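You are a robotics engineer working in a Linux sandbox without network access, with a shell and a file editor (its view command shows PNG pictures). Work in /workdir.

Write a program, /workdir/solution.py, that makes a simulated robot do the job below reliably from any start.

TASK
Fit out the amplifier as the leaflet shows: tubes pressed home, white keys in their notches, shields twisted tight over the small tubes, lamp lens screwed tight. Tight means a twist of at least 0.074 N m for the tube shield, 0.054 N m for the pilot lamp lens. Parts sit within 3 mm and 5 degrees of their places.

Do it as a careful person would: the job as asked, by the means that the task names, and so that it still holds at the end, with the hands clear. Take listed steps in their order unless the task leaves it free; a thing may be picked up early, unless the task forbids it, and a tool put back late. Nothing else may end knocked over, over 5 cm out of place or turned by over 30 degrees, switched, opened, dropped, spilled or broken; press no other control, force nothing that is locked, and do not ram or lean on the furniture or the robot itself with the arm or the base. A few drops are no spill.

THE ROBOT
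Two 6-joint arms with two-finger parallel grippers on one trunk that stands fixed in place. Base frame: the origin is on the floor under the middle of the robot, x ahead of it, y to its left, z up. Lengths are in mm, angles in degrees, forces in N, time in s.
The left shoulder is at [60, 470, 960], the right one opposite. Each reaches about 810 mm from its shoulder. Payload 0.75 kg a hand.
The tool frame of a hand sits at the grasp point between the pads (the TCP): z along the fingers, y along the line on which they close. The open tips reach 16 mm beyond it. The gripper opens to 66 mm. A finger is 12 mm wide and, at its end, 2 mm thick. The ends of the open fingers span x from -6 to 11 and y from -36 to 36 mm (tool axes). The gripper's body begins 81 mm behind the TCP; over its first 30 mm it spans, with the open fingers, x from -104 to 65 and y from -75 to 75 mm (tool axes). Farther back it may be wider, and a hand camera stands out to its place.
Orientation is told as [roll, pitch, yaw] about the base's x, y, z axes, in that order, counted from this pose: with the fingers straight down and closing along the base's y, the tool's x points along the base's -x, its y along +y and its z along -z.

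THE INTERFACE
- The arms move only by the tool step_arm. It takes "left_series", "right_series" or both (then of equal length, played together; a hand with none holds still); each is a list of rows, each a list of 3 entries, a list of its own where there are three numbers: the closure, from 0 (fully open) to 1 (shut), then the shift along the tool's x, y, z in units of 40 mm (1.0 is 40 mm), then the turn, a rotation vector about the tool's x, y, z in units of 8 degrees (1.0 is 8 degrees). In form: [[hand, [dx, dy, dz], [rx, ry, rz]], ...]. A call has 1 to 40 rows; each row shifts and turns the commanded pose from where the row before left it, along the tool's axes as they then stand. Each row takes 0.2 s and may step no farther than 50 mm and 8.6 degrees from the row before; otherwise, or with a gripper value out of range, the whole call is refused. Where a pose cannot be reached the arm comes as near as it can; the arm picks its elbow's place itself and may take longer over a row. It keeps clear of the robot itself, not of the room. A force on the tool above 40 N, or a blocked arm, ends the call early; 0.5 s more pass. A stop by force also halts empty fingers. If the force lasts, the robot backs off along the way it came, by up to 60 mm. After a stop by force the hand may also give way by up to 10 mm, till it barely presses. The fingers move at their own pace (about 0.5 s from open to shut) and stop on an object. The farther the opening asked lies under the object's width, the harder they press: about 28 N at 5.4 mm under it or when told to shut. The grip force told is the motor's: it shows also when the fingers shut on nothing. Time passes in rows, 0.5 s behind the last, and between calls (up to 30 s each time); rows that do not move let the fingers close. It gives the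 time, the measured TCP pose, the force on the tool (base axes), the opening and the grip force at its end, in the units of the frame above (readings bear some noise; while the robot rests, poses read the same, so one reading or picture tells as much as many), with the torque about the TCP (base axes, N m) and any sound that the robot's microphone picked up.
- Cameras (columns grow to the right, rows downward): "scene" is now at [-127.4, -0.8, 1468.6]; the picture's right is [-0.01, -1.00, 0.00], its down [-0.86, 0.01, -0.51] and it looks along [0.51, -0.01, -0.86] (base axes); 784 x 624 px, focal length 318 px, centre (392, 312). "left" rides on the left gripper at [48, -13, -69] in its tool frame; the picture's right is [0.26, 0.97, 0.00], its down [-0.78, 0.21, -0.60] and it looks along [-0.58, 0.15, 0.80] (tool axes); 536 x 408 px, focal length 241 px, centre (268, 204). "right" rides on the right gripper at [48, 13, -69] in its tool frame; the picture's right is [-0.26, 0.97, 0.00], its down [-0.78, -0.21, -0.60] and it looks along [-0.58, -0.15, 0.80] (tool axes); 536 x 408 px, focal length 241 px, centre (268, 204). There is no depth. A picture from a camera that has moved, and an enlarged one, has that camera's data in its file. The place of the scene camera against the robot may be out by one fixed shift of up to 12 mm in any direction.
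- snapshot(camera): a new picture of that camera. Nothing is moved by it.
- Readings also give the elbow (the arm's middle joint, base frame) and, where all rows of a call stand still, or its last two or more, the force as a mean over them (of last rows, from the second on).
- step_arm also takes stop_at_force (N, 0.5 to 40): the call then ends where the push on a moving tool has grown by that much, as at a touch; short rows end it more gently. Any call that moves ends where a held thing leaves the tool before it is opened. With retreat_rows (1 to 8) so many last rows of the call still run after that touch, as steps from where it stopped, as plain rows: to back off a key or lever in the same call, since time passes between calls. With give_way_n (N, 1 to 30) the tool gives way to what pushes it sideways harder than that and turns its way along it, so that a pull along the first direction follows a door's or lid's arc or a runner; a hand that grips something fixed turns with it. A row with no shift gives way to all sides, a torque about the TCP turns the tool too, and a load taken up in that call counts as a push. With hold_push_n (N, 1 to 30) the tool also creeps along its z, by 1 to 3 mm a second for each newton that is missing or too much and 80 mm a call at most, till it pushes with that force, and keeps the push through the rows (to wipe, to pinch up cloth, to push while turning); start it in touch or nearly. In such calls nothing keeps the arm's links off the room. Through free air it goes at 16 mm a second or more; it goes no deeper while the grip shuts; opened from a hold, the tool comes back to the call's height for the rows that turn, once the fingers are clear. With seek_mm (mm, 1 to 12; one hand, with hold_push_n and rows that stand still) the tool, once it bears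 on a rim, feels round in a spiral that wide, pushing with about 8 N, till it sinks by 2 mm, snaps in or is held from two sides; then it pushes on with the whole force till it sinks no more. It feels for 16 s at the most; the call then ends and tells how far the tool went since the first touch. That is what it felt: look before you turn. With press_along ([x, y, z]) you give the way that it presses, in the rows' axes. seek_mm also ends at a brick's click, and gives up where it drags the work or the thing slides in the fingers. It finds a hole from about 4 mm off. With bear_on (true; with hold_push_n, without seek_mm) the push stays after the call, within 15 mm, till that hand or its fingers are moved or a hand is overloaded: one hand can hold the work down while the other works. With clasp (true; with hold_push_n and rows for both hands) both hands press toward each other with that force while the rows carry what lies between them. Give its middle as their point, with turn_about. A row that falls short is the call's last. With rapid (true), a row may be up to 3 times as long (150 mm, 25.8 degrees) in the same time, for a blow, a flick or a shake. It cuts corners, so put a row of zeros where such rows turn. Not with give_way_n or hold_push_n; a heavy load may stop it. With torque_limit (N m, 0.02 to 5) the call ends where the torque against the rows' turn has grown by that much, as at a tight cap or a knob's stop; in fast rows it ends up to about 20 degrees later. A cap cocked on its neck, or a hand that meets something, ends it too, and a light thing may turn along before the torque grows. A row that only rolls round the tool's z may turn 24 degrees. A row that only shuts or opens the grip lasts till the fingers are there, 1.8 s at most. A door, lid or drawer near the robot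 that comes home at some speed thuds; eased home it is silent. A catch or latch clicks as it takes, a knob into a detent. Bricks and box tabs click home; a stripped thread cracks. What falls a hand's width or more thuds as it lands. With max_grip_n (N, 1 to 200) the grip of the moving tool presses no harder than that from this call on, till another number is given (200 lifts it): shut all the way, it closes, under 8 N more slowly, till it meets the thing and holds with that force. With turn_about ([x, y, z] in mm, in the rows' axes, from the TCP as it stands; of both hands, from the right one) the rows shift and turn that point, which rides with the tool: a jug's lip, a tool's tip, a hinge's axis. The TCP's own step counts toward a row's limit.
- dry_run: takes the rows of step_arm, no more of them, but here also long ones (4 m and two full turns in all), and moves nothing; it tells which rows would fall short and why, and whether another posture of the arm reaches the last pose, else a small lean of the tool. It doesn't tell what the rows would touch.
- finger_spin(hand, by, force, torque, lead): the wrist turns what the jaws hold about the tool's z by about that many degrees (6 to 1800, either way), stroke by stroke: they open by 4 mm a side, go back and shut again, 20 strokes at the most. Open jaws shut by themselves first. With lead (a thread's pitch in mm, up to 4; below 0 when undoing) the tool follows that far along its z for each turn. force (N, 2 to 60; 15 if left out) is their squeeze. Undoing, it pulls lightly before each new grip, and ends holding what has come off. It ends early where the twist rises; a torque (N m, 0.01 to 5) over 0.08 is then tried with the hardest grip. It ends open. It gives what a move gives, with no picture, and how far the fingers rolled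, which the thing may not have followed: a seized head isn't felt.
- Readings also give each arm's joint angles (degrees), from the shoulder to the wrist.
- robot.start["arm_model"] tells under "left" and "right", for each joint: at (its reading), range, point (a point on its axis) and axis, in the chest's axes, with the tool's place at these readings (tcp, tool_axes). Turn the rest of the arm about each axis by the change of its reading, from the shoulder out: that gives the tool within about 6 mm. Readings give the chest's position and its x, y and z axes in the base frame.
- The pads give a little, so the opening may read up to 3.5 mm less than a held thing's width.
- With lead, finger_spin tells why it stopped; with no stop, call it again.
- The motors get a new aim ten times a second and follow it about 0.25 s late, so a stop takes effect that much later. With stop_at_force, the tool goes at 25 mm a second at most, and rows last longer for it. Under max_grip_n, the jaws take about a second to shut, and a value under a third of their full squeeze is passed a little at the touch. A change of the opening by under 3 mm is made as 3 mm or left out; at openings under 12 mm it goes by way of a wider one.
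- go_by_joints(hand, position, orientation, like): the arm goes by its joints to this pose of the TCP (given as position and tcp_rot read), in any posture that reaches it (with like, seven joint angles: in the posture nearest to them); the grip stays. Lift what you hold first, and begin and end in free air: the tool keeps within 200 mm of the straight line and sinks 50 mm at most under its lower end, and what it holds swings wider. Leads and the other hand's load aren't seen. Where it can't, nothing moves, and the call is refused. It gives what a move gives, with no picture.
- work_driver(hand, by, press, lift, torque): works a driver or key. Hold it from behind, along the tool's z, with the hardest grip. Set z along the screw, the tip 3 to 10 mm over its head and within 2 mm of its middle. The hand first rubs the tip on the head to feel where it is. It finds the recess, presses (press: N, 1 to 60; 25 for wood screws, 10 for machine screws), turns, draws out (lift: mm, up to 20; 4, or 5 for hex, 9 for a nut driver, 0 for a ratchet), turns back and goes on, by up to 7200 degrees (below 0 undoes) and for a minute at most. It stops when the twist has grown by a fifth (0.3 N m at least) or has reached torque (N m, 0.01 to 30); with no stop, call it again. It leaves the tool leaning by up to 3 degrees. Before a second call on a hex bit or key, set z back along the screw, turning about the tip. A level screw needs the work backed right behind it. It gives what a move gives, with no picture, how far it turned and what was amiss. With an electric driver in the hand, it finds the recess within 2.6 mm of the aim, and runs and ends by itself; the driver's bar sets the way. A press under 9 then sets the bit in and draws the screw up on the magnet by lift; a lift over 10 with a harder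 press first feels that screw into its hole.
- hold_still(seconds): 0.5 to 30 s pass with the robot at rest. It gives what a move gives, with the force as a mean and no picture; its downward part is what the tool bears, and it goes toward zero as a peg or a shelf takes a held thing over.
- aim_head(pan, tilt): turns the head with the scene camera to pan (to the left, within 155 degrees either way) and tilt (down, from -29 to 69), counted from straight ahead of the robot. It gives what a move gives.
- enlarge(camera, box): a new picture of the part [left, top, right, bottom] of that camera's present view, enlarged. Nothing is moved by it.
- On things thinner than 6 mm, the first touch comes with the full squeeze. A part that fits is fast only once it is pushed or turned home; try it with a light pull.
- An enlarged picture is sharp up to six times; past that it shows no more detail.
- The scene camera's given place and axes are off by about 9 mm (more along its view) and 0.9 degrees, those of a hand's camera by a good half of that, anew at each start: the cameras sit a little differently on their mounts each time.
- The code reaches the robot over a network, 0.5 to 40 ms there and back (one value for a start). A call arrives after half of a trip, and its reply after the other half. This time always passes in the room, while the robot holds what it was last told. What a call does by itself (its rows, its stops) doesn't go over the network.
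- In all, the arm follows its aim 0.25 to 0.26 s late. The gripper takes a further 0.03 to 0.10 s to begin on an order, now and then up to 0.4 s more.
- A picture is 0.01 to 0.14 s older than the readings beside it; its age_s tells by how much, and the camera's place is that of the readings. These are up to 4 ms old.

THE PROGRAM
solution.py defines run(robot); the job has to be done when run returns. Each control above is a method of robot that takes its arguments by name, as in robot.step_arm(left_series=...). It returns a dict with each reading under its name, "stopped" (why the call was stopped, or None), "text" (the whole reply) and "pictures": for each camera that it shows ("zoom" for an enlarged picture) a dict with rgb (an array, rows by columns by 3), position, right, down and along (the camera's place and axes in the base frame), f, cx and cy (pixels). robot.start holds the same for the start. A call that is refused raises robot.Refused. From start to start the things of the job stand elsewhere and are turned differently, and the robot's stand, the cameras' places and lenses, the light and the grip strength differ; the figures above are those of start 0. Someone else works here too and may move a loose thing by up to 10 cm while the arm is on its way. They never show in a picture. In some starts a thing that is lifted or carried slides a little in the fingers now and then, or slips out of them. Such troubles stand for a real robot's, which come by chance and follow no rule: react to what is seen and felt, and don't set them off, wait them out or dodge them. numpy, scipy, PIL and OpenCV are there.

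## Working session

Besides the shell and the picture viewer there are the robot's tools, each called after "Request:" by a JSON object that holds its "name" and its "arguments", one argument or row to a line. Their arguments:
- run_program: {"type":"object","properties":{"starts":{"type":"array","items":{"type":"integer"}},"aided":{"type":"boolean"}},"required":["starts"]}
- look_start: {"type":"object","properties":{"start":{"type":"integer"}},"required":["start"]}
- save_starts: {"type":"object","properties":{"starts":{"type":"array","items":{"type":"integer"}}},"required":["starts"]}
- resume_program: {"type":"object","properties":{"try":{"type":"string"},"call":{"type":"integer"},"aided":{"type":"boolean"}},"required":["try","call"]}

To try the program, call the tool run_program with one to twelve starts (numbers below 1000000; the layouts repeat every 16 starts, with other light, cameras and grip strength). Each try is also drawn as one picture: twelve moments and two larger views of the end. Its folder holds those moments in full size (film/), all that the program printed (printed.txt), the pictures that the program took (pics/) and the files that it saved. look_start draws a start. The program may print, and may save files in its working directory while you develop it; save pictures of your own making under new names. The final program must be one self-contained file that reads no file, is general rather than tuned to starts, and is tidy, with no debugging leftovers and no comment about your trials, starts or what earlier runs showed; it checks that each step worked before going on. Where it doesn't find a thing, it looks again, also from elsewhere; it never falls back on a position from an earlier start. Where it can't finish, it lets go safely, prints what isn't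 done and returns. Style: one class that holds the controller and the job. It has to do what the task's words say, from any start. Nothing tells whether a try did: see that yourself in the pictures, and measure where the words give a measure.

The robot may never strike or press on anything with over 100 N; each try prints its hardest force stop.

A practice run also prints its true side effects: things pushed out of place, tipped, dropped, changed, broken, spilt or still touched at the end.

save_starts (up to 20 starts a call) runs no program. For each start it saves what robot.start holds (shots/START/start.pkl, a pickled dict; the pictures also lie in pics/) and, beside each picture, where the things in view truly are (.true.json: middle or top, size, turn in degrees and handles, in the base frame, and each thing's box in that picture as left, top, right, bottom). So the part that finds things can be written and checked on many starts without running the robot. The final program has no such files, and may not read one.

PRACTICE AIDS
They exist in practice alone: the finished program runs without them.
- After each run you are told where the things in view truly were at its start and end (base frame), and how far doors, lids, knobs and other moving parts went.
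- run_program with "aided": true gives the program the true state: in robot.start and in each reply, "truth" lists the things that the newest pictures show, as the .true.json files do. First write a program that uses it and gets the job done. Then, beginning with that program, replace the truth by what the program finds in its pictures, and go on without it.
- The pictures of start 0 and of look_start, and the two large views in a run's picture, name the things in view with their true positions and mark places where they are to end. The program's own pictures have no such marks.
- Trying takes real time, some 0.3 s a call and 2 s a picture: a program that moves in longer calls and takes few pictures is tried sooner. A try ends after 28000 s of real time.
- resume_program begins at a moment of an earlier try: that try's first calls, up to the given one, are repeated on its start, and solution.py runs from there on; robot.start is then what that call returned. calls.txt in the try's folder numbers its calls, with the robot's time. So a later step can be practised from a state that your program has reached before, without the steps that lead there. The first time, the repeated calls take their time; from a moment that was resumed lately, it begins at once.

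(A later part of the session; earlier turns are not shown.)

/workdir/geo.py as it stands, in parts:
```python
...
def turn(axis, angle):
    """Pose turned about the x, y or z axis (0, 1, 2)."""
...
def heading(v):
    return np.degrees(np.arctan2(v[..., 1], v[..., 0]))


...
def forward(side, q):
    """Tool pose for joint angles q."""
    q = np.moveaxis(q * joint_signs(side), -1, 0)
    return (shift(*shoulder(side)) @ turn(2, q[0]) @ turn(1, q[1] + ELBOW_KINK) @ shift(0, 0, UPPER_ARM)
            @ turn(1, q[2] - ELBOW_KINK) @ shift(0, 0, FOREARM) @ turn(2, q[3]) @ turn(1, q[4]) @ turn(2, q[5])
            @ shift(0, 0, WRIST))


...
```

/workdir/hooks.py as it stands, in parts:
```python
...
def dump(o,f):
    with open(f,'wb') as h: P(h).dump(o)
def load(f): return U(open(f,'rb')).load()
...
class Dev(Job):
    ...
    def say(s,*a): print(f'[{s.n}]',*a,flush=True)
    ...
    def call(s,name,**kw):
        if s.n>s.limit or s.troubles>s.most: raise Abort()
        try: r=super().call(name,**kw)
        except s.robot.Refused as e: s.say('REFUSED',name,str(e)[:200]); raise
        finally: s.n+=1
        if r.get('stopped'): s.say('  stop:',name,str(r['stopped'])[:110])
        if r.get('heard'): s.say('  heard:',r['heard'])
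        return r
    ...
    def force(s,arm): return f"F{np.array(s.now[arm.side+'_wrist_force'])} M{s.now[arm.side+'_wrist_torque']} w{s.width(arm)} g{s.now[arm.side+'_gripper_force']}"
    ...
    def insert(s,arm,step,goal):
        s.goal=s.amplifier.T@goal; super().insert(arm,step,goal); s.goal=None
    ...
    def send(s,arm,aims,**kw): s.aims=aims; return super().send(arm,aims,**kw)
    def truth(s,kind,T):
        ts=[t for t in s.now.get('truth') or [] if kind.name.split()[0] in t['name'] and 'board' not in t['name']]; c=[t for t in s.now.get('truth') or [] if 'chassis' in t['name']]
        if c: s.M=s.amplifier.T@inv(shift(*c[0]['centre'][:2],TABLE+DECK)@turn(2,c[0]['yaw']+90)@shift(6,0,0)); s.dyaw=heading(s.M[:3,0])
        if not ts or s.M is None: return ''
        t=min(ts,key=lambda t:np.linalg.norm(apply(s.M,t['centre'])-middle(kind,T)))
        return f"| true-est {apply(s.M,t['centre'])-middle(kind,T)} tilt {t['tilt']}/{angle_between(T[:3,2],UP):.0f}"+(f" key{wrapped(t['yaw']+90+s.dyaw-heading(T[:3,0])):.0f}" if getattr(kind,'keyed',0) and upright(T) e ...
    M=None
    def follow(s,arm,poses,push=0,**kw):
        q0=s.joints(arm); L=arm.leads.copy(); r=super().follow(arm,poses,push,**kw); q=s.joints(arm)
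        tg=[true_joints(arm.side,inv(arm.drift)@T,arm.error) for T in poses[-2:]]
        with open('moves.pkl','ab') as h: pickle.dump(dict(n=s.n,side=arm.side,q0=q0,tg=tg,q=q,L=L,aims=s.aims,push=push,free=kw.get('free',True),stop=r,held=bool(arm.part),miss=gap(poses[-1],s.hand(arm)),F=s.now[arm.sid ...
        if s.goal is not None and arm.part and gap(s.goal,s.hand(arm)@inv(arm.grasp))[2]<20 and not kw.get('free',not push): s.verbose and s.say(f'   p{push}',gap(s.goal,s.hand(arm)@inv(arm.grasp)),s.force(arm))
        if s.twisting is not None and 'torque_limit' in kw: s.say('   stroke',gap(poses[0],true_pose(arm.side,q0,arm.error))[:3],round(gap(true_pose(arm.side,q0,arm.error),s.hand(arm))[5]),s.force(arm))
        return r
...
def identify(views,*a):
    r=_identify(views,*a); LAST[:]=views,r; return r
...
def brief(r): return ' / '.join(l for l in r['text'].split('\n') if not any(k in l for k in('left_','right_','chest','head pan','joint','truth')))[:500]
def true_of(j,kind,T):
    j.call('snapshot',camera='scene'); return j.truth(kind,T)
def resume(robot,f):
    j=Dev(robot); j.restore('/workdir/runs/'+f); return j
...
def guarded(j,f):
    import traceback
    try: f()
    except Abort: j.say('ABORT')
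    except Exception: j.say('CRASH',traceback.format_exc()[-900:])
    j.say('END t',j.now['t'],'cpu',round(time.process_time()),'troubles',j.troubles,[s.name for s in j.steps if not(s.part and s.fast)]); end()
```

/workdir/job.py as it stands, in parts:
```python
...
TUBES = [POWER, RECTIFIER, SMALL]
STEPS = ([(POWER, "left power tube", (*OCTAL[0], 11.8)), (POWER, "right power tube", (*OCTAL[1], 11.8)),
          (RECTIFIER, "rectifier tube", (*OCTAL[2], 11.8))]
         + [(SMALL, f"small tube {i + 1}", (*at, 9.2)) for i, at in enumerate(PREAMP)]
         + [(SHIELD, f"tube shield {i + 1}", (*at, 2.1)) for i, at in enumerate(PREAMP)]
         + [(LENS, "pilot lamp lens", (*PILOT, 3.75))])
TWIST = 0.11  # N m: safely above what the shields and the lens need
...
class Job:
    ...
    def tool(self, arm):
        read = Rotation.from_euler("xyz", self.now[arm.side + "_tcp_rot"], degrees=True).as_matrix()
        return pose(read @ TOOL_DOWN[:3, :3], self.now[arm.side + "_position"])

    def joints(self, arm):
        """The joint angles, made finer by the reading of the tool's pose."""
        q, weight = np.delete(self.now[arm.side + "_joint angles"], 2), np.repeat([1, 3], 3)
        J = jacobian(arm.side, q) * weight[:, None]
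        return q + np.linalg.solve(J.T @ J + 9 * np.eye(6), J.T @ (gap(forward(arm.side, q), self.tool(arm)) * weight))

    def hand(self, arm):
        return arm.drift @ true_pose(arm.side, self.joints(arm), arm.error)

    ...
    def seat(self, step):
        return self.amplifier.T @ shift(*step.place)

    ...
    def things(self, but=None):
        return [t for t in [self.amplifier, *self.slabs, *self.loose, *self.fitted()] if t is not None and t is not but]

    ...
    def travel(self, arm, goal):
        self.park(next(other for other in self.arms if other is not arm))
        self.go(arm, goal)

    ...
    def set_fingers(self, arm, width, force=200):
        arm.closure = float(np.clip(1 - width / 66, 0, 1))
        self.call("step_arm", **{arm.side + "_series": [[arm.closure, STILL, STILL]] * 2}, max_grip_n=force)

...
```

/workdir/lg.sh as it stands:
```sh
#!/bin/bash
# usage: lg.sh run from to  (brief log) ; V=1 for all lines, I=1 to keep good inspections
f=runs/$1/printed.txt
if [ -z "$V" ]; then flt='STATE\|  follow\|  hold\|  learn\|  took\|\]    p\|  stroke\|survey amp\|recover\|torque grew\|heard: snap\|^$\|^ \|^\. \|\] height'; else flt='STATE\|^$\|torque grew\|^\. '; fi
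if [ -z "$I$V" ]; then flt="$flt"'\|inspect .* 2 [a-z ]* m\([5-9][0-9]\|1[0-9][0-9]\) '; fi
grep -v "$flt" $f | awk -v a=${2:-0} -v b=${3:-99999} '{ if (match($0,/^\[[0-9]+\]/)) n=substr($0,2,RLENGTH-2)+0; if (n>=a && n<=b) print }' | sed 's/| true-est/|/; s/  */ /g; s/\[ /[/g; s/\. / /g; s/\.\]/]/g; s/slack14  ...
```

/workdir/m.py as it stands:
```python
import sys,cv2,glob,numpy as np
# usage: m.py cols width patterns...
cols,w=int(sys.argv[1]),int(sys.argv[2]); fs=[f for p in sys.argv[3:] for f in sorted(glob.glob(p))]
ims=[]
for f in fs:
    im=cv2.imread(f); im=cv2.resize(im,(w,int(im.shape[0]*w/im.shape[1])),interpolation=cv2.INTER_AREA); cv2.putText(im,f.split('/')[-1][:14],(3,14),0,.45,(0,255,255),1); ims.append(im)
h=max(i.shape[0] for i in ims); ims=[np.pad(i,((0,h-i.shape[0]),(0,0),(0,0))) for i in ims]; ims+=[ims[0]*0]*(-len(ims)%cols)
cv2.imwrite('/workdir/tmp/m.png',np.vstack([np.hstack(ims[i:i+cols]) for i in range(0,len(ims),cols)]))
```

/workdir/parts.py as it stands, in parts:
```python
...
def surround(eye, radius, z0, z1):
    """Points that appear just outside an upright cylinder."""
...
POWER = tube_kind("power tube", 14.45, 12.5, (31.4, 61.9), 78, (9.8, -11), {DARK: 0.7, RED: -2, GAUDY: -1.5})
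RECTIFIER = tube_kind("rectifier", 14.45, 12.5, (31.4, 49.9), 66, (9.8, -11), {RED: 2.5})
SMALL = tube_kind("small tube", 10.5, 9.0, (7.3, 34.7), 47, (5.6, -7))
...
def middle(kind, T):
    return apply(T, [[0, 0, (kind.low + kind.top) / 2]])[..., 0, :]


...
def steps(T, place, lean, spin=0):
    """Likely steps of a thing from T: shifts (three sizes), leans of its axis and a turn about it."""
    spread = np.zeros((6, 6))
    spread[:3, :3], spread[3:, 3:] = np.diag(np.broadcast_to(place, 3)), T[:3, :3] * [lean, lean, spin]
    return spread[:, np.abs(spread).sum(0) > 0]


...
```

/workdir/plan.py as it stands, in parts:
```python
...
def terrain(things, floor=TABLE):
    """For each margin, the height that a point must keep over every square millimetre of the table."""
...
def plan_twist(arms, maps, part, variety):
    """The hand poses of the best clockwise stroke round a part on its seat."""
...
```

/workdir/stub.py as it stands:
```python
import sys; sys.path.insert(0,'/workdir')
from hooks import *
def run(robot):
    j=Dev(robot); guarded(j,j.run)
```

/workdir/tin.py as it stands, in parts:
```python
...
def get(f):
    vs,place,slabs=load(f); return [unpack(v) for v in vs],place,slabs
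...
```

View /workdir/tmp/m.png

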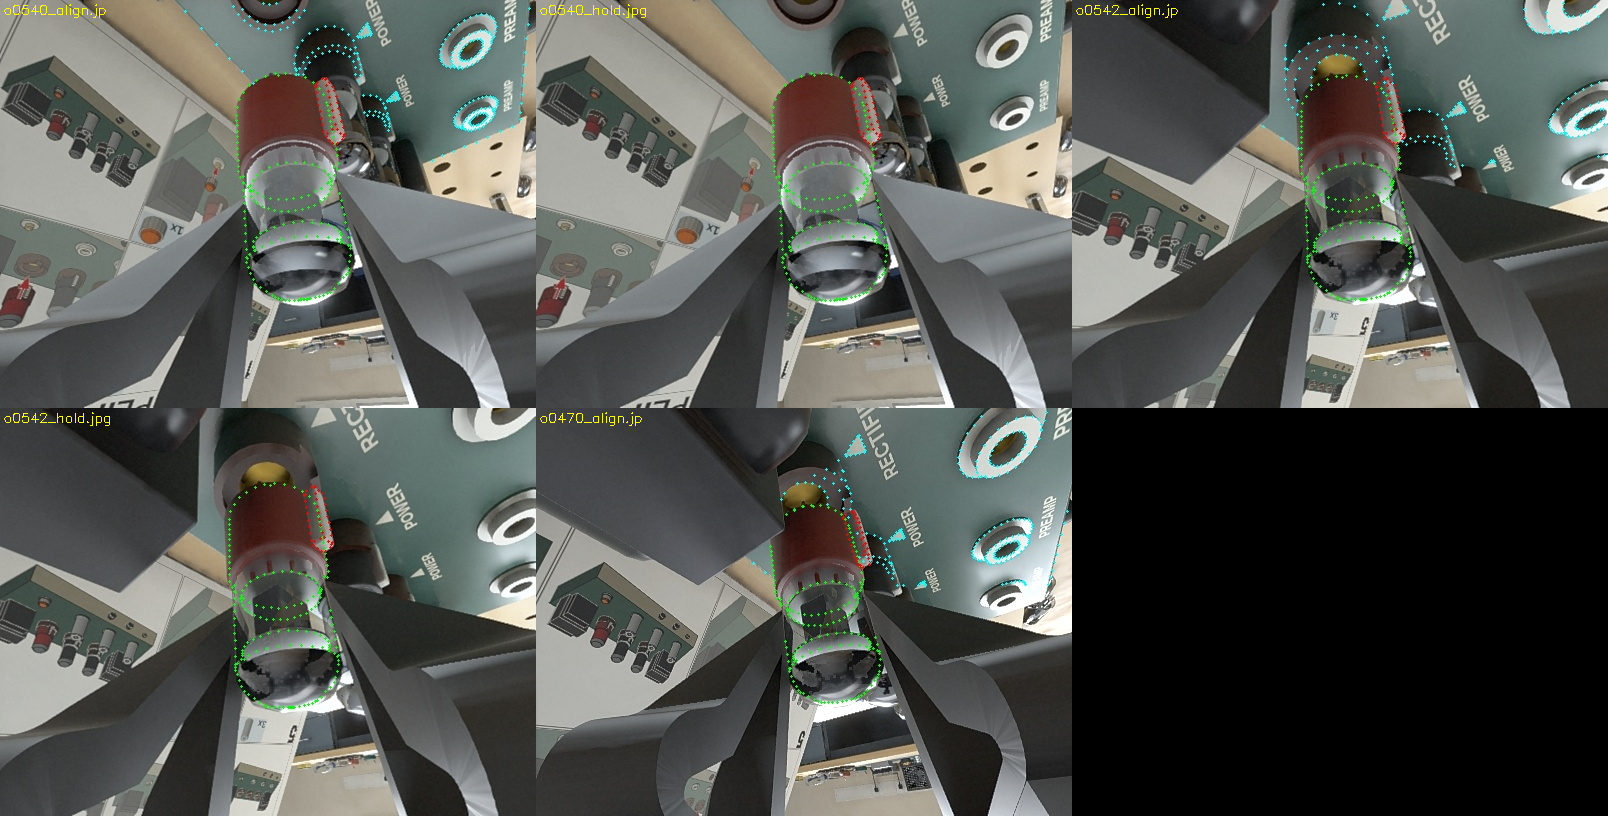

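```bash
cd /workdir && ls runs/042_start23/state_5* && cat > solution.py <<'E'
import sys; sys.path.insert(0,'/workdir')
from hooks import *
def run(robot):
    j=resume(robot,'042_start23/state_559.pkl')
    def go():
        step=j.steps[2]
        move=plan_twist(j.arms,terrain(j.things(step.part)),step.part,0)
        arm=move.arm; T=move.stroke[len(move.stroke)//2]; seat=j.seat(step)
        j.surround(arm,step.kind,T); j.say('open',true_of(j,step.kind,step.part.T))
        j.set_fingers(arm,0); j.say('shut',true_of(j,step.kind,step.part.T))
        H=j.hand(arm)
        for a in (-2,-4,-6,-8,-10,-12,-14,-12,-10,-8,-6,-4,-2,0,2,4):
            j.follow(arm,[seat@turn(2,a)@inv(seat)@H],free=False)
            j.call('snapshot',camera='scene'); t=[t for t in j.now['truth'] if 'rectifier' in t['name']][0]
            j.say(a,gap(H,j.hand(arm)),j.force(arm),t['yaw'],t['centre'])
        j.set_fingers(arm,45); j.say('open',true_of(j,step.kind,step.part.T))
    guarded(j,go)
E
for d in runs/042_start*; do echo $d; grep '\] height' $d/printed.txt | sed 's/\[[0-9]*\] height //; s/ tube//; s/| true-est//; s/tilt.*//' | awk '{printf "%s; ", $0}' | sed 's/  */ /g; s/left power/LP/g; s/right power/RP/g; s/rectifier/R/g; s/tube shield/S/g; s/pilot lamp lens/L/g; s/\[[^]]*\]//g' | cut -c1-420; echo; done
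```

```text
runs/042_start23/state_559.pkl
runs/042_start23/state_590.pkl
runs/042_start16
S 1 0.6 m0.47/153  ; S 2 1.3 m0.59/157  ; S 3 0.9 m0.57/154  ; L 3.8 m0.57/129  ; LP 2.2 m0.38/198  ; RP 2.8 m0.35/208  ; R 1.0 m0.50/198  ; S 1 0.4 m0.47/153  ; S 2 0.5 m0.54/155  ; S 3 0.4 m0.61/154  ; L 0.6 m0.57/129  ; RP -0.5 m0.48/194  ; RP 0.8 m0.46/196  ; RP 0.4 m0.46/196  ; RP 0.6 m0.49/194  ; RP 0.5 m0.47/196  ; RP 1.1 m0.45/197  ; RP 0.1 m0.46/202  ; RP 0.7 m0.47/200  ; RP 0.3 m0.47/197  ; RP 0.7 m0.50/192

runs/042_start17
S 1 0.2 m0.50/154  ; S 2 0.7 m0.53/153  ; S 3 -0.7 m0.58/155  ; L None m0.20/129  ; LP 1.2 m0.40/197  ; RP 0.5 m0.41/197  ; R 2.0 m0.49/201  ; S 1 -0.4 m0.58/155  ; S 2 0.2 m0.60/153  ; S 3 -0.6 m0.58/151  ; LP 0.8 m0.41/197  ; RP 0.2 m0.45/197  ; R 1.9 m0.50/202  ; S 1 -0.3 m0.59/155  ; S 2 -0.3 m0.60/153  ; S 3 -0.7 m0.58/151  ; LP 0.9 m0.41/197  ; RP 1.2 m0.42/197  ; R 0.9 m0.48/202  ; S 1 -0.5 m0.59/155  ; S 2 -0

runs/042_start18
S 1 0.2 m0.50/154  ; S 2 0.5 m0.50/154  ; S 3 1.0 m0.61/155  ; L 3.0 m0.57/129  ; L 0.6 m0.52/129  ; LP 4.6 m0.40/193  ; RP 1.6 m0.41/205  ; R 1.9 m0.35/209  ; S 1 -0.5 m0.48/154  ; S 2 -0.5 m0.51/154  ; S 3 0.3 m0.61/155  ; L 1.3 m0.57/129  ; LP 3.8 m0.40/192  ; LP 1.0 m0.50/194  ; RP 0.9 m0.46/197  ; R 0.3 m0.49/204  ; S 1 -0.3 m0.59/154  ; S 2 -0.9 m0.63/155  ; S 3 0.3 m0.60/153  ; L 0.1 m0.56/129  ; 

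runs/042_start19
S 1 0.8 m0.62/154  ; S 2 1.1 m0.60/157  ; S 3 -0.2 m0.58/154  ; L 2.7 m0.57/129  ; LP 0.5 m0.42/200  ; RP 0.9 m0.48/209  ; R 1.4 m0.52/208  ; S 1 -0.0 m0.59/157  ; S 2 -0.9 m0.54/154  ; S 3 -0.3 m0.49/152  ; L 0.0 m0.64/129  ; 

runs/042_start20
S 1 0.7 m0.60/158  ; S 2 1.6 m0.60/157  ; S 3 1.2 m0.51/154  ; L 3.4 m0.57/129  ; LP 0.9 m0.40/196  ; RP 0.5 m0.44/208  ; R 1.3 m0.54/208  ; S 1 0.5 m0.61/157  ; S 2 0.2 m0.59/156  ; S 3 -0.6 m0.52/156  ; L -0.4 m0.62/129  ; 

runs/042_start22
S 1 0.2 m0.52/153  ; S 2 0.1 m0.54/155  ; L 3.4 m0.63/129  ; LP 0.9 m0.45/194  ; RP -0.2 m0.43/197  ; R 0.5 m0.54/207  ; S 1 -1.7 m0.52/153  ; S 2 0.1 m0.58/152  ; L 0.8 m0.63/129  ; 

runs/042_start23
S 1 -0.4 m0.50/152  ; S 2 0.8 m0.55/152  ; S 3 -0.1 m0.62/154  ; L 2.7 m0.60/129  ; LP 0.1 m0.47/198  ; RP 0.4 m0.46/200  ; R 1.0 m0.54/209  ; S 1 -0.5 m0.51/154  ; S 2 -0.5 m0.51/152  ; S 3 0.3 m0.59/154  ; L 0.5 m0.58/129  ; 

runs/042_start29
S 1 0.5 m0.49/155  ; S 2 0.8 m0.49/155  ; S 3 0.7 m0.56/156  ; L 2.9 m0.64/129  ; LP 2.1 m0.42/194  ; RP 1.8 m0.39/203  ; R 1.1 m0.39/208  ; S 1 -0.5 m0.48/155  ; S 2 -0.4 m0.52/154  ; S 3 0.1 m0.51/153  ; L 0.2 m0.54/128  ; 
```

Request:
{"name": "resume_program", "arguments": {
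  "try": "042_start23",
  "call": 559,
  "aided": true
}}

```text
start 23: the program ran to its end; ended at 812 s after 50 calls; force stops 0; side effects: none; picture: runs/043_start23/film.png
truly, at the start (base frame, mm): amplifier chassis middle [570.0, -65.0, 801.0], turned -90.0 degrees; power tube middle [582.0, 313.0, 793.0], turned -50.0 degrees; power tube middle [582.0, 246.0, 793.0], turned -145.0 degrees; rectifier tube middle [637.0, 171.0, 755.0], turned -17.0 degrees; small glass tube middle [523.0, 315.0, 779.0], turned -90.0 degrees; small glass tube middle [482.0, 335.0, 750.0], turned -9.0 degrees; small glass tube middle [473.0, 200.0, 750.0], turned 146.0 degrees; tube shield middle [480.0, -265.0, 753.0], turned 164.0 degrees; tube shield middle [512.0, -346.0, 763.0], turned 59.0 degrees; tube shield middle [622.0, -310.0, 761.0], turned -70.0 degrees; pilot lamp lens middle [536.0, -396.0, 758.0], turned -149.0 degrees
truly, at the end (base frame, mm): amplifier chassis middle [570.0, -65.0, 801.0], turned -90.0 degrees; power tube middle [606.0, -7.0, 841.0], turned -90.0 degrees; power tube middle [606.0, -65.0, 841.0], turned -89.0 degrees; rectifier tube middle [606.0, -123.0, 835.0], turned -85.0 degrees; small glass tube middle [507.0, 316.0, 779.0], turned -91.0 degrees; small glass tube middle [468.0, 335.0, 750.0], turned -1.0 degrees; small glass tube middle [463.0, 199.0, 750.0], turned 165.0 degrees; tube shield middle [480.0, -265.0, 753.0], turned 164.0 degrees; tube shield middle [512.0, -346.0, 763.0], turned 59.0 degrees; tube shield middle [622.0, -310.0, 761.0], turned -70.0 degrees; pilot lamp lens middle [536.0, -396.0, 758.0], turned -149.0 degrees; amplifier leaflet middle [822.0, -79.0, 873.0], turned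 -89.0 degrees; shield board middle [555.0, -355.0, 744.0], turned -90.0 degrees; yellow patch lead middle [691.0, -410.0, 748.0]; green patch lead middle [769.0, -410.0, 748.0]; black cable mat middle [730.0, -435.0, 742.0], turned -90.0 degrees
[-0.26, 0.28, -0.48] w27.0 g24.0 -85.0 [606.0, -123.0, 835.0]
[597] -6 [-0.5  0.1 -0.   0.8  0.4 -7.3] F[-4.8 -1.1 -0.8] M[-0.16, -0.17, -0.56] w27.2 g23.9 -85.0 [606.0, -123.0, 835.0]
[599] -4 [-0.4  0.1 -0.   0.8  0.4 -5.5] F[4.1 3.5 3.3] M[-0.34, 0.27, -0.55] w27.2 g23.8 -85.0 [606.0, -123.0, 835.0]
[601] -2 [-0.4  0.   0.1  0.6  0.4 -3.3] F[-1.8 -1.3 -2.3] M[-0.08, -0.24, -0.45] w27.4 g24.2 -85.0 [606.0, -123.0, 835.0]
[603] 0 [-0.7 -0.1  0.1  0.6  0.5 -1.4] F[ 0.3  0.1 -5.4] M[0.36, -0.15, -0.24] w27.6 g24.4 -85.0 [606.0, -123.0, 835.0]
[605] 2 [-0.5 -0.3 -0.   0.6  0.5  0.7] F[-1.7 -0.6 -2.6] M[-0.01, -0.2, -0.45] w27.6 g24.0 -85.0 [606.0, -123.0, 835.0]
[607] 4 [-0.4 -0.4 -0.   0.3  0.7  3. ] F[-3.9 -1.5 -2.4] M[-0.01, 0.06, -0.33] w27.6 g23.5 -85.0 [606.0, -123.0, 835.0]
[609] open | true-est [-2.   0.   0.7] tilt 0/0 key5
[609] END t 812.0 cpu 2 troubles 0 ['small tube 1', 'small tube 2', 'small tube 3', 'tube shield 1', 'tube shield 2', 'tube shield 3', 'pilot lamp lens']
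.                                                                                                                                                                                                                                                                                                                                                                                                                                                                                                                                                                                                                                                                                                                                                                                                                                                                                                                                                                                                                                                                                                                                                                                                                                                                                                                                                                                                                                                                                                                                                            .
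```

```bash
cd /workdir; cp stub.py solution.py; grep -n "take lens" runs/042_start17/printed.txt; for d in runs/04[12]_start*; do grep -h "  seek" $d/printed.txt | sed "s|^|${d#runs/} |"; done; n=$(grep "take lens" runs/042_start17/printed.txt | tail -1 | sed 's/\[\([0-9]*\)\].*/\1/'); V=1 W=170 ./lg.sh 042_start17 $((n-1)) $((n+60))
```

```text
214:[1027] take lens right cost 2/3 depth0 beta10 camv slack14 -> seat
041_start21 [418]   seek 3 [-0.5 -1.   1.5  0.  -0.9 -0.3]
041_start21 [800]   seek 16 [-0.3  1.4  1.4  0.6 -0.9 -0.4]
041_start22 [516]   seek 17 [ 3.1  9.5  7.   1.1 -2.4  1.1]
041_start22 [532]   seek 9 [ 0.5 -1.3 -4.2  0.6 -1.7  0.8]
042_start16 [790]   seek 12 [ 1.8 -0.2  3.8 -0.1 -1.8 -0.5]
042_start17 [693]   seek 10 [-1.8  0.7  1.3 -1.2 -0.3 -0.3]
042_start17 [1052]   seek 10 [ 4.8 12.   4.8  0.9 -1.2  0.2]
042_start18 [792]   seek 6 [ 0.2  1.5  2.3  0.3 -0.1 -0.2]
042_start19 [941]   seek 9 [ 1.3  3.   0.7  0.7 -0.7 -0. ]
042_start20 [819]   seek 8 [ 2.6  4.  -0.4  0.4  0.4  0.1]
042_start22 [1008]   seek 16 [ 2.   0.7  1.3 -0.6 -1.  -0.8]
042_start23 [988]   seek 6 [ 0.8 -0.7  2.6 -0.2  0.1 -0.5]
042_start29 [987]   seek 9 [ 5.1  1.2 -3.8 -0.   0.2 -0.3]
[1027] take lens right cost 2/3 depth0 beta10 -> seat
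[1033] follow m0.63/114 [-0.8 0.1 0.2] | [-1.1 0.3 1.3] tilt 0/0
[1035] follow m0.51/112 [0.1 0.3 -0.6] | [-1.2 0 1.9] tilt 0/0
[1044] took F[1.1 1.1 -0.2] M[0.0, 0.1, 0.01] w17.5 g32.8 [-0.3 -0.4 -0.5 -0.1 0.1 -0.2]
[1047] hold 30 33 32 [0.5 0.6 -0.4 0.2 -0.1 -0 ] | [-1.5 -1.5 2.5] tilt 1/1
[1047] learn right m0.53 n166 [-0.1 0.4 -0.9 0 0 0 ]
[1049] hold 32 31 31 [0.2 0.1 0.2 -0.5 -0.8 0 ] | [-0.9 -1.7 3.2] tilt 1/1
[1049] learn right m0.53 n162 [-0.2 0.7 -0.3 0 0 0 ]
[1051] p0 [-1.3 -0.1 5.3 -0.1 0.4 0.1] F[0.5 2 0.2] M[-0.03, 0.11, 0.01] w17.5 g33.1
[1052] seek 10 [4.8 12 4.8 0.9 -1.2 0.2]
[1058] height pilot lamp lens None m0.20/129 | [5 31.7 3 ] tilt 137/1
Trouble: the pilot lamp lens is not on its seat
[1058] recover
[1066] survey amp [502.4 -65.2] 0.2 [array([470., 262]), array([482., -356])]
[1078] inspect [457 -175 808] 2 lens m19 [460 -142 800] tilt0 REJECT 
[1084] survey amp [502.4 -65.2] 0.2 [array([470., 262]), array([482., -356])]
```

```bash
cd /workdir && grep -h "^Trouble" runs/0[34]*/printed.txt | sort | uniq -c | sort -rn; grep -l "slipped" runs/*/printed.txt; grep -h "left the tool" runs/*/printed.txt | head; ls runs | sed 's/_start.*//' | uniq -c | tail -22 | tr '\n' ' '; cat data.py
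```

```text
    219 Trouble: no free way for the arm
    134 Trouble: there is no way to grasp the small tube
     69 Trouble: the pilot lamp lens does not get tight
     28 Trouble: the fingers met something on their way down
     26 Trouble: there is no way to grasp the power tube
      8 Trouble: a place is out of the cameras' reach
      4 Trouble: the fingers missed the pilot lamp lens
      3 Trouble: the small tube is no longer where it was
      3 Trouble: the rectifier is no longer where it was
      3 Trouble: no lens is in sight
      2 Trouble: the right power tube is not on its seat
      1 Trouble: there is no way to grasp the rectifier
      1 Trouble: the tube shield 2 does not get tight
      1 Trouble: the tube shield 1 does not get tight
      1 Trouble: the rectifier tube is not on its seat
      1 Trouble: the power tube is no longer where it was
      1 Trouble: the pilot lamp lens is not on its seat
      1 Trouble: the left power tube is not on its seat
      1 Trouble: the left power tube does not sit on its seat
      1 Trouble: the amplifier is no longer where it was
      1 Trouble: no rectifier is in sight
runs/030_start25/printed.txt
runs/032_start25/printed.txt
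runs/035_start25/printed.txt
[597]   stop: step_arm stopped in row 5 (right hand): the held thing left the tool; the commanded pose is now the measured one
[3297]   stop: step_arm stopped in row 21 (right hand): the held thing left the tool; the commanded pose is now the measured one
[1970]   stop: step_arm stopped in row 23 (right hand): the held thing left the tool; the commanded pose is now the measured one
[3691]   stop: step_arm stopped in row 6 (right hand): the held thing left the tool; the commanded pose is now the measured one
[4040]   stop: step_arm stopped in row 11 (right hand): the held thing left the tool; the commanded pose is now the measured one
[4262]   stop: step_arm stopped in row 24 (right hand): the held thing left the tool; the commanded pose is now the measured one
[4981]   stop: step_arm stopped in row 5 (right hand): the held thing left the tool; the commanded pose is now the measured one
[3970]   stop: step_arm stopped in row 17 (right hand): the held thing left the tool; the commanded pose is now the measured one
[4202]   stop: step_arm stopped in row 18 (right hand): the held thing left the tool; the commanded pose is now the measured one
[5440]   stop: step_arm stopped in row 18 (right hand): the held thing left the tool; the commanded pose is now the measured one
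      1 022       1 023       1 024       1 025       1 026       1 027       1 028       1 029       1 030       1 031       1 032       1 033       1 034       1 035       4 036       1 037       2 038       8 039       9 040       8 041       8 042       1 043 from hooks import *
import glob
NAMES={'power tube':POWER,'rectifier tube':RECTIFIER,'small glass tube':SMALL,'tube shield':SHIELD,'pilot lamp lens':LENS}
FILES=sorted(glob.glob('/workdir/runs/039_*/data.pkl')+glob.glob('/workdir/runs/04[01]_*/data.pkl'))
def unpack(d):
    d=dict(d,rgb=cv2.imdecode(d['rgb'],1))
    if d['rgb'].shape[1]>3000:
        k=.66; d.update(rgb=cv2.resize(d['rgb'],None,fx=k,fy=k,interpolation=cv2.INTER_AREA),f=d['f']*k,cx=d['cx']*k,cy=d['cy']*k)
    return cooked(d)
def pmap(f,xs):
    from multiprocessing import Pool
    cv2.setNumThreads(1)
    with Pool(2) as P: return P.map(f,xs,1)
REF=pickle.load(open('/workdir/tmp/ref.pkl','rb'))
def crop(v,c,mm,n=160,im=None):
    if im is None: im=(255*(np.asarray(v.rgb)[...,::-1]/255.)**.75).astype(np.uint8)
    u=pixels(v,np.array(c,float)); r=int(v.f/np.linalg.norm(v.eye[:3,3]-c)*mm)
    return cv2.resize(cv2.getRectSubPix(im,(2*r,2*r),tuple(map(float,u))),(n,n),interpolation=cv2.INTER_AREA)
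def sheet(ims,cols,f='/workdir/tmp/m.png'):
    ims=list(ims)+[ims[0]*0]*(-len(ims)%cols); cv2.imwrite(f,np.vstack([np.hstack(ims[i:i+cols]) for i in range(0,len(ims),cols)]))
```

```bash
cd /workdir && V=1 W=170 ./lg.sh 042_start22 0 5000 | grep -n "depth15\|no longer\|687\|633" | head -20; grep -n "Trouble" runs/042_start22/printed.txt
```

```text
119:[690] take small left cost 38/40 depth15 beta80 slack5 -> seat
122:Trouble: the small is no longer where it was
137:[787] inspect [686 133 749] 2 small m70 l39 [687 132 748] tilt91 | [1.5 0.2 2.8] tilt 90/91
141:[806] inspect [687 132 748] 2 small m70 l36 [687 133 749] tilt90 | [1.5 -0.2 2.3] tilt 90/90
145:[825] inspect [687 133 749] 2 small m69 l36 [687 132 748] tilt91 | [1.5 0.2 2.8] tilt 90/91
210:[1129] inspect [687 132 748] 2 small m69 l62 [687 132 748] tilt91 | [1.5 0.2 3.3] tilt 90/91
214:[1148] inspect [687 132 748] 2 small m66 l34 [687 133 748] tilt91 | [1.2 0.1 3.4] tilt 90/91
136:Trouble: the small tube is no longer where it was
142:Trouble: there is no way to grasp the small tube
148:Trouble: there is no way to grasp the small tube
154:Trouble: there is no way to grasp the small tube
160:Trouble: there is no way to grasp the small tube
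166:Trouble: there is no way to grasp the small tube
251:Trouble: there is no way to grasp the small tube
257:Trouble: there is no way to grasp the small tube
263:Trouble: there is no way to grasp the small tube
```

```bash
cd /workdir && V=1 W=170 ./lg.sh 042_start22 600 790; ls runs/042_start22/o0[67]*; for r in 030_start25 032_start25 035_start25; do grep -B6 -A3 "slipped" runs/$r/printed.txt | cut -c1-150 | head -14; echo; done
```

```text
[600] survey amp [573.5 -70.5] -0.4 [array([561., 265]), array([550., -360])]
[600] slid [1.4 11 1.7 0.1 0.1 2.4]
[613] inspect [474 166 748] 2 small m65 l62 [475 167 750] tilt90 | [2.4 0.6 0.4] tilt 90/90
[626] inspect [630 140 748] 2 small m66 l46 [629 141 749] tilt89 | [2.8 -1.6 0.6] tilt 90/89
[626] take small left cost 10/10 depth12 beta80 slack9 -> seat
[630] follow m0.40/197 [-0.5 0.5 -0.5] | [2.9 0.1 1 ] tilt 90/90
[632] follow m0.38/197 [0.3 -0.3 -0 ] | [2.6 0.4 1 ] tilt 90/89
[636] took F[-0.6 0.7 -1.5] M[-0.01, -0.09, -0.05] w19.2 g26.3 [1 -0.2 0.5 0 -0.1 0.3]
[643] hold 39 36 39 [-0.1 0.5 -0.3 0.4 0.3 0 ] | [-1.4 0.4 0.2] tilt 1/0
[643] learn left m0.00 n0 None
[645] hold 34 23 22 [1.1 0 0.1 0 -0.4 0 ] | [-2 0.4 0.1] tilt 1/0
[645] learn left m0.38 n399 None
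[650] p0 [1.7 -0.7 5.1 -0.3 -0.4 0 ] F[2.6 -1.6 0.6] M[-0.08, -0.07, -0.07] w19.2 g25.9
[651] heard: snap
[651] p8 [1.6 -0.8 -0.6 -0.1 -0 -0 ] F[6 -4.5 5.4] M[-0.1, -0.05, 0.1] w19.2 g25.9
[652] p0 [1.9 -0.7 -0.4 -0.1 0 -0.1] F[5.4 -5.9 -1.8] M[-0.04, -0.11, 0.07] w19.2 g26.2
[654] slide left cost 25 [-19.1 -11 0 ]
[662] follow m0.72/136 [-2.1 0.7 -0.5] | [2.5 -1.4 -0 ] tilt 0/1
[664] follow m0.70/62 [-0 0.2 -0.2] | [2.5 -1.6 0.2] tilt 0/1
[677] survey amp [573.5 -70.5] -0.4 [array([547., 261]), array([550., -360])]
[677] slid [-11.5 -5.5 0.7 -0.7 -0.1 -0.4]
[690] inspect [629 141 749] 2 small m69 l41 [631 140 748] tilt92 | [1.3 -0.6 1.7] tilt 90/92
[690] take small left cost 38/40 depth15 beta80 slack5 -> seat
[695] follow m0.45/164 [-0.7 0.6 -0.2] | [2.1 -1.2 1.9] tilt 90/91
[697] follow m-0.02/187 [-0.8 0.5 0 ] | [58.8 -8.2 2.9] tilt 90/91
Trouble: the small is no longer where it was
[697] recover
[708] survey amp [573.5 -70.5] -0.4 [array([547., 261]), array([550., -360])]
[728] inspect [630 140 748] 3 small m69 l78 [685 134 748] tilt91 | [2.6 -1 3 ] tilt 90/91
Trouble: there is no way to grasp the small tube
[728] recover
[737] survey amp [573.5 -70.5] -0.4 [array([547., 261]), array([550., -360])]
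[749] inspect [685 134 748] 2 small m69 l33 [686 132 748] tilt91 | [1.7 0.2 3 ] tilt 90/91
Trouble: there is no way to grasp the small tube
[749] recover
[756] survey amp [573.5 -70.5] -0.4 [array([547., 261]), array([550., -360])]
[768] inspect [686 132 748] 2 small m69 l33 [686 133 749] tilt90 | [1.6 -0.1 2.4] tilt 90/90
Trouble: there is no way to grasp the small tube
[768] recover
[775] survey amp [573.5 -70.5] -0.4 [array([547., 261]), array([550., -360])]
[787] inspect [686 133 749] 2 small m70 l39 [687 132 748] tilt91 | [1.5 0.2 2.8] tilt 90/91
Trouble: there is no way to grasp the small tube
[787] recover
runs/042_start22/o0600_survey.jpg
runs/042_start22/o0613_inspect.jpg
runs/042_start22/o0626_inspect.jpg
runs/042_start22/o0630_follow.jpg
runs/042_start22/o0632_follow.jpg
runs/042_start22/o0643_align.jpg
runs/042_start22/o0643_hold.jpg
runs/042_start22/o0645_align.jpg
runs/042_start22/o0645_hold.jpg
runs/042_start22/o0662_follow.jpg
runs/042_start22/o0664_follow.jpg
runs/042_start22/o0677_survey.jpg
runs/042_start22/o0690_inspect.jpg
runs/042_start22/o0695_follow.jpg
runs/042_start22/o0697_follow.jpg
runs/042_start22/o0708_survey.jpg
runs/042_start22/o0728_inspect.jpg
runs/042_start22/o0737_survey.jpg
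runs/042_start22/o0749_inspect.jpg
runs/042_start22/o0756_survey.jpg
runs/042_start22/o0768_inspect.jpg
runs/042_start22/o0775_survey.jpg
runs/042_start22/o0787_inspect.jpg
runs/042_start22/o0794_survey.jpg
    def send(s,arm,aims,**kw): s.aims=aims; return super().send(arm,aims,**kw)
                                                   ~~~~~~~~~~~~^^^^^^^^^^^^^^^
  File "/workdir/job.py", line 124, in send
    self.check_hold(arm)
    ~~~~~~~~~~~~~~~^^^^^
  File "/workdir/job.py", line 186, in check_hold
    raise Trouble(f"the {part.kind.name} slipped out of the fingers")
job.Trouble: the lens slipped out of the fingers

    def send(s,arm,aims,**kw): s.aims=aims; return super().send(arm,aims,**kw)
                                                   ~~~~~~~~~~~~^^^^^^^^^^^^^^^
  File "/workdir/job.py", line 124, in send
    self.check_hold(arm)
    ~~~~~~~~~~~~~~~^^^^^
  File "/workdir/job.py", line 186, in check_hold
    raise Trouble(f"the {part.kind.name} slipped out of the fingers")
job.Trouble: the lens slipped out of the fingers

    def send(s,arm,aims,**kw): s.aims=aims; return super().send(arm,aims,**kw)
                                                   ~~~~~~~~~~~~^^^^^^^^^^^^^^^
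  File "/workdir/job.py", line 124, in send
    self.check_hold(arm)
    ~~~~~~~~~~~~~~~^^^^^
  File "/workdir/job.py", line 186, in check_hold
    raise Trouble(f"the {part.kind.name} slipped out of the fingers")
job.Trouble: the lens slipped out of the fingers
```

```bash
cd /workdir && ./py m.py 2 760 runs/042_start22/o0695_follow.jpg runs/042_start22/o0697_follow.jpg runs/042_start22/o0677_survey.jpg runs/042_start22/o0708_survey.jpg; for r in 042_start18 042_start19 041_start22; do V=1 W=150 ./lg.sh $r | grep -B3 "no longer where" | head -5; done
```

```text
[450] take small left cost 14/14 depth9 beta60 slack5 -> seat
[456] follow m0.28/178 [0.5 -0.8 -0 ] | [-0.2 1 1.3] tilt 90/89
[458] follow m0.01/190 [0.2 2.2 0 ] | [-82.4 0.4 2.3] tilt 90/89
Trouble: the small is no longer where it was
[459] take small left cost 2/2 depth8 beta70 -> seat
[464] follow m0.48/195 [-0.2 -0.1 0.1] | [0.1 -0.4 -0.4] tilt 90/88
[466] follow m0.01/197 [0.3 1.9 0 ] | [-47.1 -67.7 0.5] tilt 90/88
Trouble: the small is no longer where it was
[395] inspect [451 114 753] 2 rectifier m88 l162 [457 115 753] tilt91 | [2.7 -1.1 3.5] tilt 92/91
[395] take rectifier left cost 2/15 depth7 beta50 -> stand
[400] follow m0.03/272 [3 -3.7 -0 ] | [-56.5 -21.9 5.5] tilt 92/91
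Trouble: the rectifier is no longer where it was
```

View /workdir/tmp/m.png

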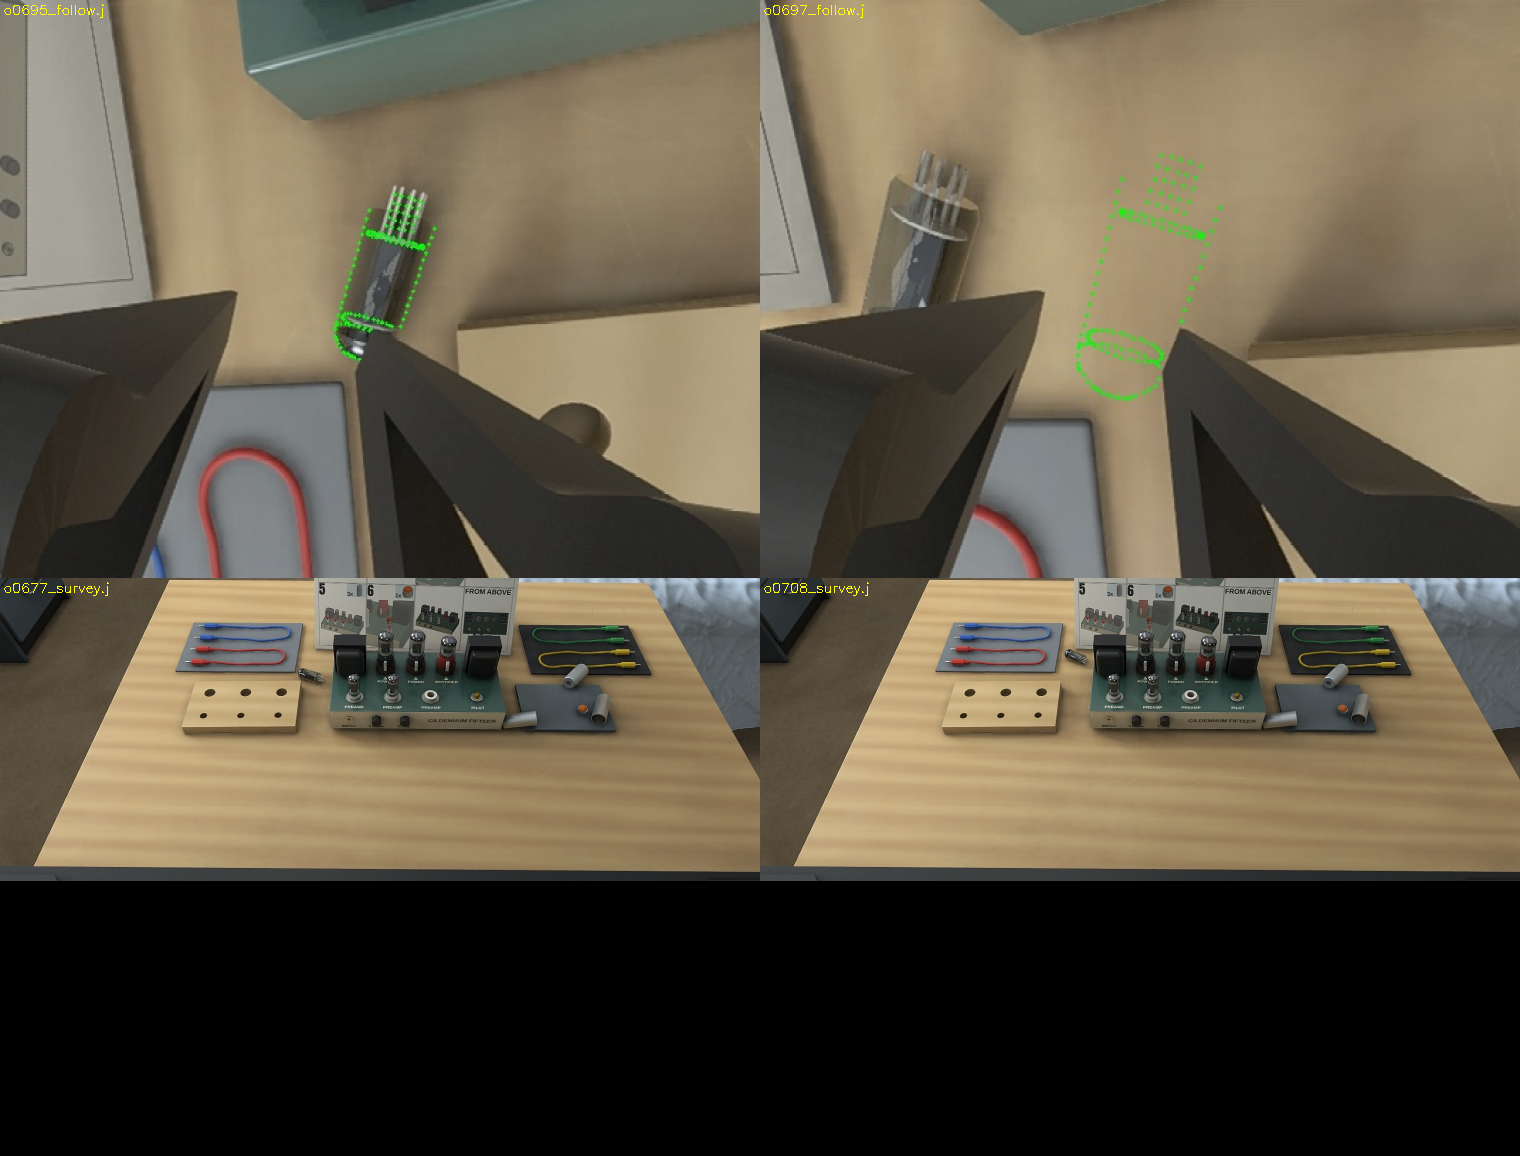

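```bash
cd /workdir && ls runs/042_start22/state_7* && cat > tmp/far.py <<'E'
from hooks import *
import pickle
s=pickle.load(open('shots/0/start.pkl','rb')) if os.path.exists('shots/0/start.pkl') else None
print([ (j['range']) for j in s['arm_model']['left']['joints']] if 'joints' in s['arm_model']['left'] else s['arm_model']['left'])
st=load('runs/042_start22/state_756.pkl') if os.path.exists('runs/042_start22/state_756.pkl') else None
for f in sorted(glob.glob('runs/042_start22/state_7*')) if 0 else []: pass
import glob
for f in sorted(glob.glob('runs/042_start22/state_7*')):
    st=load(f); print(f,[(p.kind.name,middle(p.kind,p.T).round(),round(heading(p.T[:3,2]))) for p in st['loose']])
print([a.error.round(1) for a in st['arms']])
views,place,slabs=load('runs/042_start22/inspect_768.pkl')
from tin import get
v,place,slabs=get('runs/042_start22/inspect_768.pkl'); p=identify(v,place,slabs,TABLE,[SMALL]); print(middle(p.kind,p.T),heading(p.T[:3,2])); p.key_seen=False
dump((st,p),'tmp/far.pkl')
E
./py tmp/far.py; cat tplan.py
```

```text
runs/042_start22/state_708.pkl
runs/042_start22/state_730.pkl
runs/042_start22/state_737.pkl
runs/042_start22/state_750.pkl
runs/042_start22/state_756.pkl
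runs/042_start22/state_769.pkl
runs/042_start22/state_775.pkl
runs/042_start22/state_788.pkl
runs/042_start22/state_794.pkl
{'at': [52.55, 20.12, 0.01, 67.63, -0.01, 92.96, 52.46], 'range': [[-175.0, 175.0], [-104.0, 70.0], [0.0, 0.0], [2.0, 178.0], [-175.0, 175.0], [-105.0, 126.0], [-175.0, 175.0]], 'point': [[60.0, 470.0, -48.0], [60.0, 470.0, 0.0], [60.0, 470.0, 0.0], [156.7, 343.7, 261.2], [278.3, 185.0, 269.1], [339.0, 105.7, 273.0], [338.2, 106.7, 168.3]], 'axis': [[0.0, 0.0, -1.0], [0.7939, 0.608, 0.0], [0.0, 0.0, 0.0], [0.7939, 0.608, 0.0], [-0.6076, 0.7933, -0.0393], [0.7939, 0.608, 0.0001], [0.0075, -0.0099, 0.9999]], 'slides': [False, False, False, False, False, False, False], 'tcp': [337.6, 107.7, 73.3], 'tool_axes': [[-1.0, 0.0008, 0.0067], [0.0009, 1.0, 0.0099], [-0.0067, 0.0099, -0.9999]]}
runs/042_start22/state_708.pkl [('shield', array([ 622., -396.,  761.]), 138), ('shield', array([ 532., -423.,  763.]), -26), ('lens', array([ 534., -389.,  757.]), -123), ('shield', array([ 506., -263.,  760.]), 87)]
runs/042_start22/state_730.pkl [('shield', array([ 622., -396.,  761.]), 138), ('shield', array([ 532., -423.,  763.]), -26), ('lens', array([ 534., -389.,  757.]), -123), ('shield', array([ 506., -263.,  760.]), 87)]
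runs/042_start22/state_737.pkl [('shield', array([ 622., -396.,  761.]), 138), ('shield', array([ 532., -423.,  763.]), -26), ('lens', array([ 534., -389.,  757.]), -123), ('shield', array([ 506., -263.,  760.]), 87)]
runs/042_start22/state_750.pkl [('shield', array([ 622., -396.,  761.]), 138), ('shield', array([ 532., -423.,  763.]), -26), ('lens', array([ 534., -389.,  757.]), -123), ('shield', array([ 506., -263.,  760.]), 87)]
runs/042_start22/state_756.pkl [('shield', array([ 622., -396.,  761.]), 138), ('shield', array([ 532., -423.,  763.]), -26), ('lens', array([ 534., -389.,  757.]), -123), ('shield', array([ 506., -263.,  760.]), 87)]
runs/042_start22/state_769.pkl [('shield', array([ 622., -396.,  761.]), 138), ('shield', array([ 532., -423.,  763.]), -26), ('lens', array([ 534., -389.,  757.]), -123), ('shield', array([ 506., -263.,  760.]), 87)]
runs/042_start22/state_775.pkl [('shield', array([ 622., -396.,  761.]), 138), ('shield', array([ 532., -423.,  763.]), -26), ('lens', array([ 534., -389.,  757.]), -123), ('shield', array([ 506., -263.,  760.]), 87)]
runs/042_start22/state_788.pkl [('shield', array([ 622., -396.,  761.]), 138), ('shield', array([ 532., -423.,  763.]), -26), ('lens', array([ 534., -389.,  757.]), -123), ('shield', array([ 506., -263.,  760.]), 87)]
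runs/042_start22/state_794.pkl [('shield', array([ 622., -396.,  761.]), 138), ('shield', array([ 532., -423.,  763.]), -26), ('lens', array([ 534., -389.,  757.]), -123), ('shield', array([ 506., -263.,  760.]), 87)]
[array([  0.9,   0.4,   0.1,  -5.3,   1.1,   6.7,  -1.3, -13.8,   0.3,   0.2,  -0.2,  -0.5,  -0.1,   0. ,   0.6,  -0.1,   0. ,  -0.2]), array([ 0.5,  0.1, -0.2, -3.6,  0.1,  0.4, -6.9,  2.7, -1.1, -0.1, -0.1,  0.2, -0.1,  0.1,  0.3, -0. , -0.2,  0. ])]
[686.6 132.7 748.6] 58.22349699978928
from data import *
import data
def world(f):
    D=load(f); j=Job(Bag(start={})); j.amplifier=Bag(kind=AMPLIFIER,T=D['amp']); j.slabs=D['slabs']; j.slabs[0].home=j.slabs[0].T
    for k,T,m in REF[f]:
        t=D['cases'][k][1]; kind=NAMES[t['name']]
        if m<.25: T=shift(*t['centre'])@lying(kind,70 if t['tilt']>45 else 0,t['tilt'])
        if t['tilt']<5: T=shift(*T[:3,3])@turn(2,t['yaw'])
        j.loose.append(Bag(kind=kind,T=T,key_seen=kind.keyed and upright(T)))
    return j
def work(f):
    j=world(f); s=f'{int(f[-11:-9])%16:2d}:'; H=j.slabs[0]
    for step in j.steps:
        s+=' '+step.kind.name[:2]
        for n in range(5):
            o=[]
            for part in j.loose:
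                if part.kind is step.kind:
                    maps=terrain(j.things(part)); o.append((plan_transfer(j.arms,maps,part,j.seat(step),j.free_spot(part),0),part,maps))
            m,part,maps=min(o,key=lambda o:o[0].cost)
            if not np.isfinite(m.cost): m.first=np.inf
            if not upright(part.T) and m.first>10:
                d=plan_drag(j.arms,maps,part,0); v=plan_slide(j.arms,j.things(part),part,gap(H.home,H.T),0); s+=f'(D{d.cost:.0f}S{v.cost:.0f})'
                if v.cost<min(m.first,d.cost):
                    s+=f'SLIDE{v.way[:2].round()}/{m.first:.0f}'; pin=apply(v.start,[0,0,16]); lever=np.cross(UP,pin-H.T[:3,3])/65; st=v.way-lever*(lever@v.way)/(1+lever@lever)
                    T=moved(H.T,np.r_[st,UP*np.degrees(lever@st/65)])
                    for p in j.loose:
                        if upright(p.T) and distance(H,p.T[None,:3,3])==0: p.T=T@inv(H.T)@p.T
                    H.T=T
                    for p in j.loose:
                        for _ in range(40):
                            if not upright(p.T) and distance(H,apply(p.T,np.vstack(p.kind.pieces)))==0: p.T=shift(*unit(v.way))@p.T
                    continue
                if d.cost<m.first: s+=f'DRAG{d.way[:2].round()}/{m.first:.0f}'; part.T=shift(*d.way)@part.T; continue
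            if not np.isfinite(m.cost): s+=f'NONE{part.T[:2,3].round()}'; j.loose.remove(part); break
            s+=f"{'E' if abs(m.grasp[2,1])>.7 else ''}{m.first:.0f}"+('' if m.slack==14 else f'w{m.slack}')+(f'/{m.cost:.0f}' if m.final else '^' if upright(m.goal) else '_')
            part.T=m.goal; part.key_seen=part.kind.keyed and upright(m.goal)
            if m.final: j.loose.remove(part); step.part=part; break
    print(s.replace('. ',',').replace('.]',']').replace(' ]',']').replace('[ ','[').replace(',  ',',').replace(', ',','),flush=True)
if __name__=='__main__': pmap(work,[f for f in FILES if len(sys.argv)<2 or str(int(f[-11:-9])%16) in sys.argv])
```

```bash
cd /workdir && cat > solution.py <<'E'
import sys; sys.path.insert(0,'/workdir')
from hooks import *
def run(robot):
    j=resume(robot,'042_start23/state_559.pkl')
    def go():
        arm=j.arms[0]
        q=np.array([-10.,52,45,0,30,0]); j.say(forward('left',q)[:3,3])
        j.travel(arm,q)
        for a in (58,62,64,66,67,68,69,70,72,66,60):
            q=np.array([-10.,a,45-(a-52)*.6,0,30,0]); j.send(arm,[q,q]); j.say(a,j.joints(arm)[1:3],q[2],j.tool(arm)[:3,3],brief(j.now)[:150])
        for a in (66,68,69.5):
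            q=np.array([-10.,a,35,0,30,0]); T=forward('left',q)
            try:
                j.call('go_by_joints',hand='left',position=T[:3,3].tolist(),orientation=Rotation.from_matrix((T@TOOL_DOWN)[:3,:3]).as_euler('xyz',degrees=True).tolist(),like=np.insert(q,2,0).tolist()); j.say('gbj',a,j.joints(arm))
            except robot.Refused: pass
    guarded(j,go)
E
```

```text
(no output)
```

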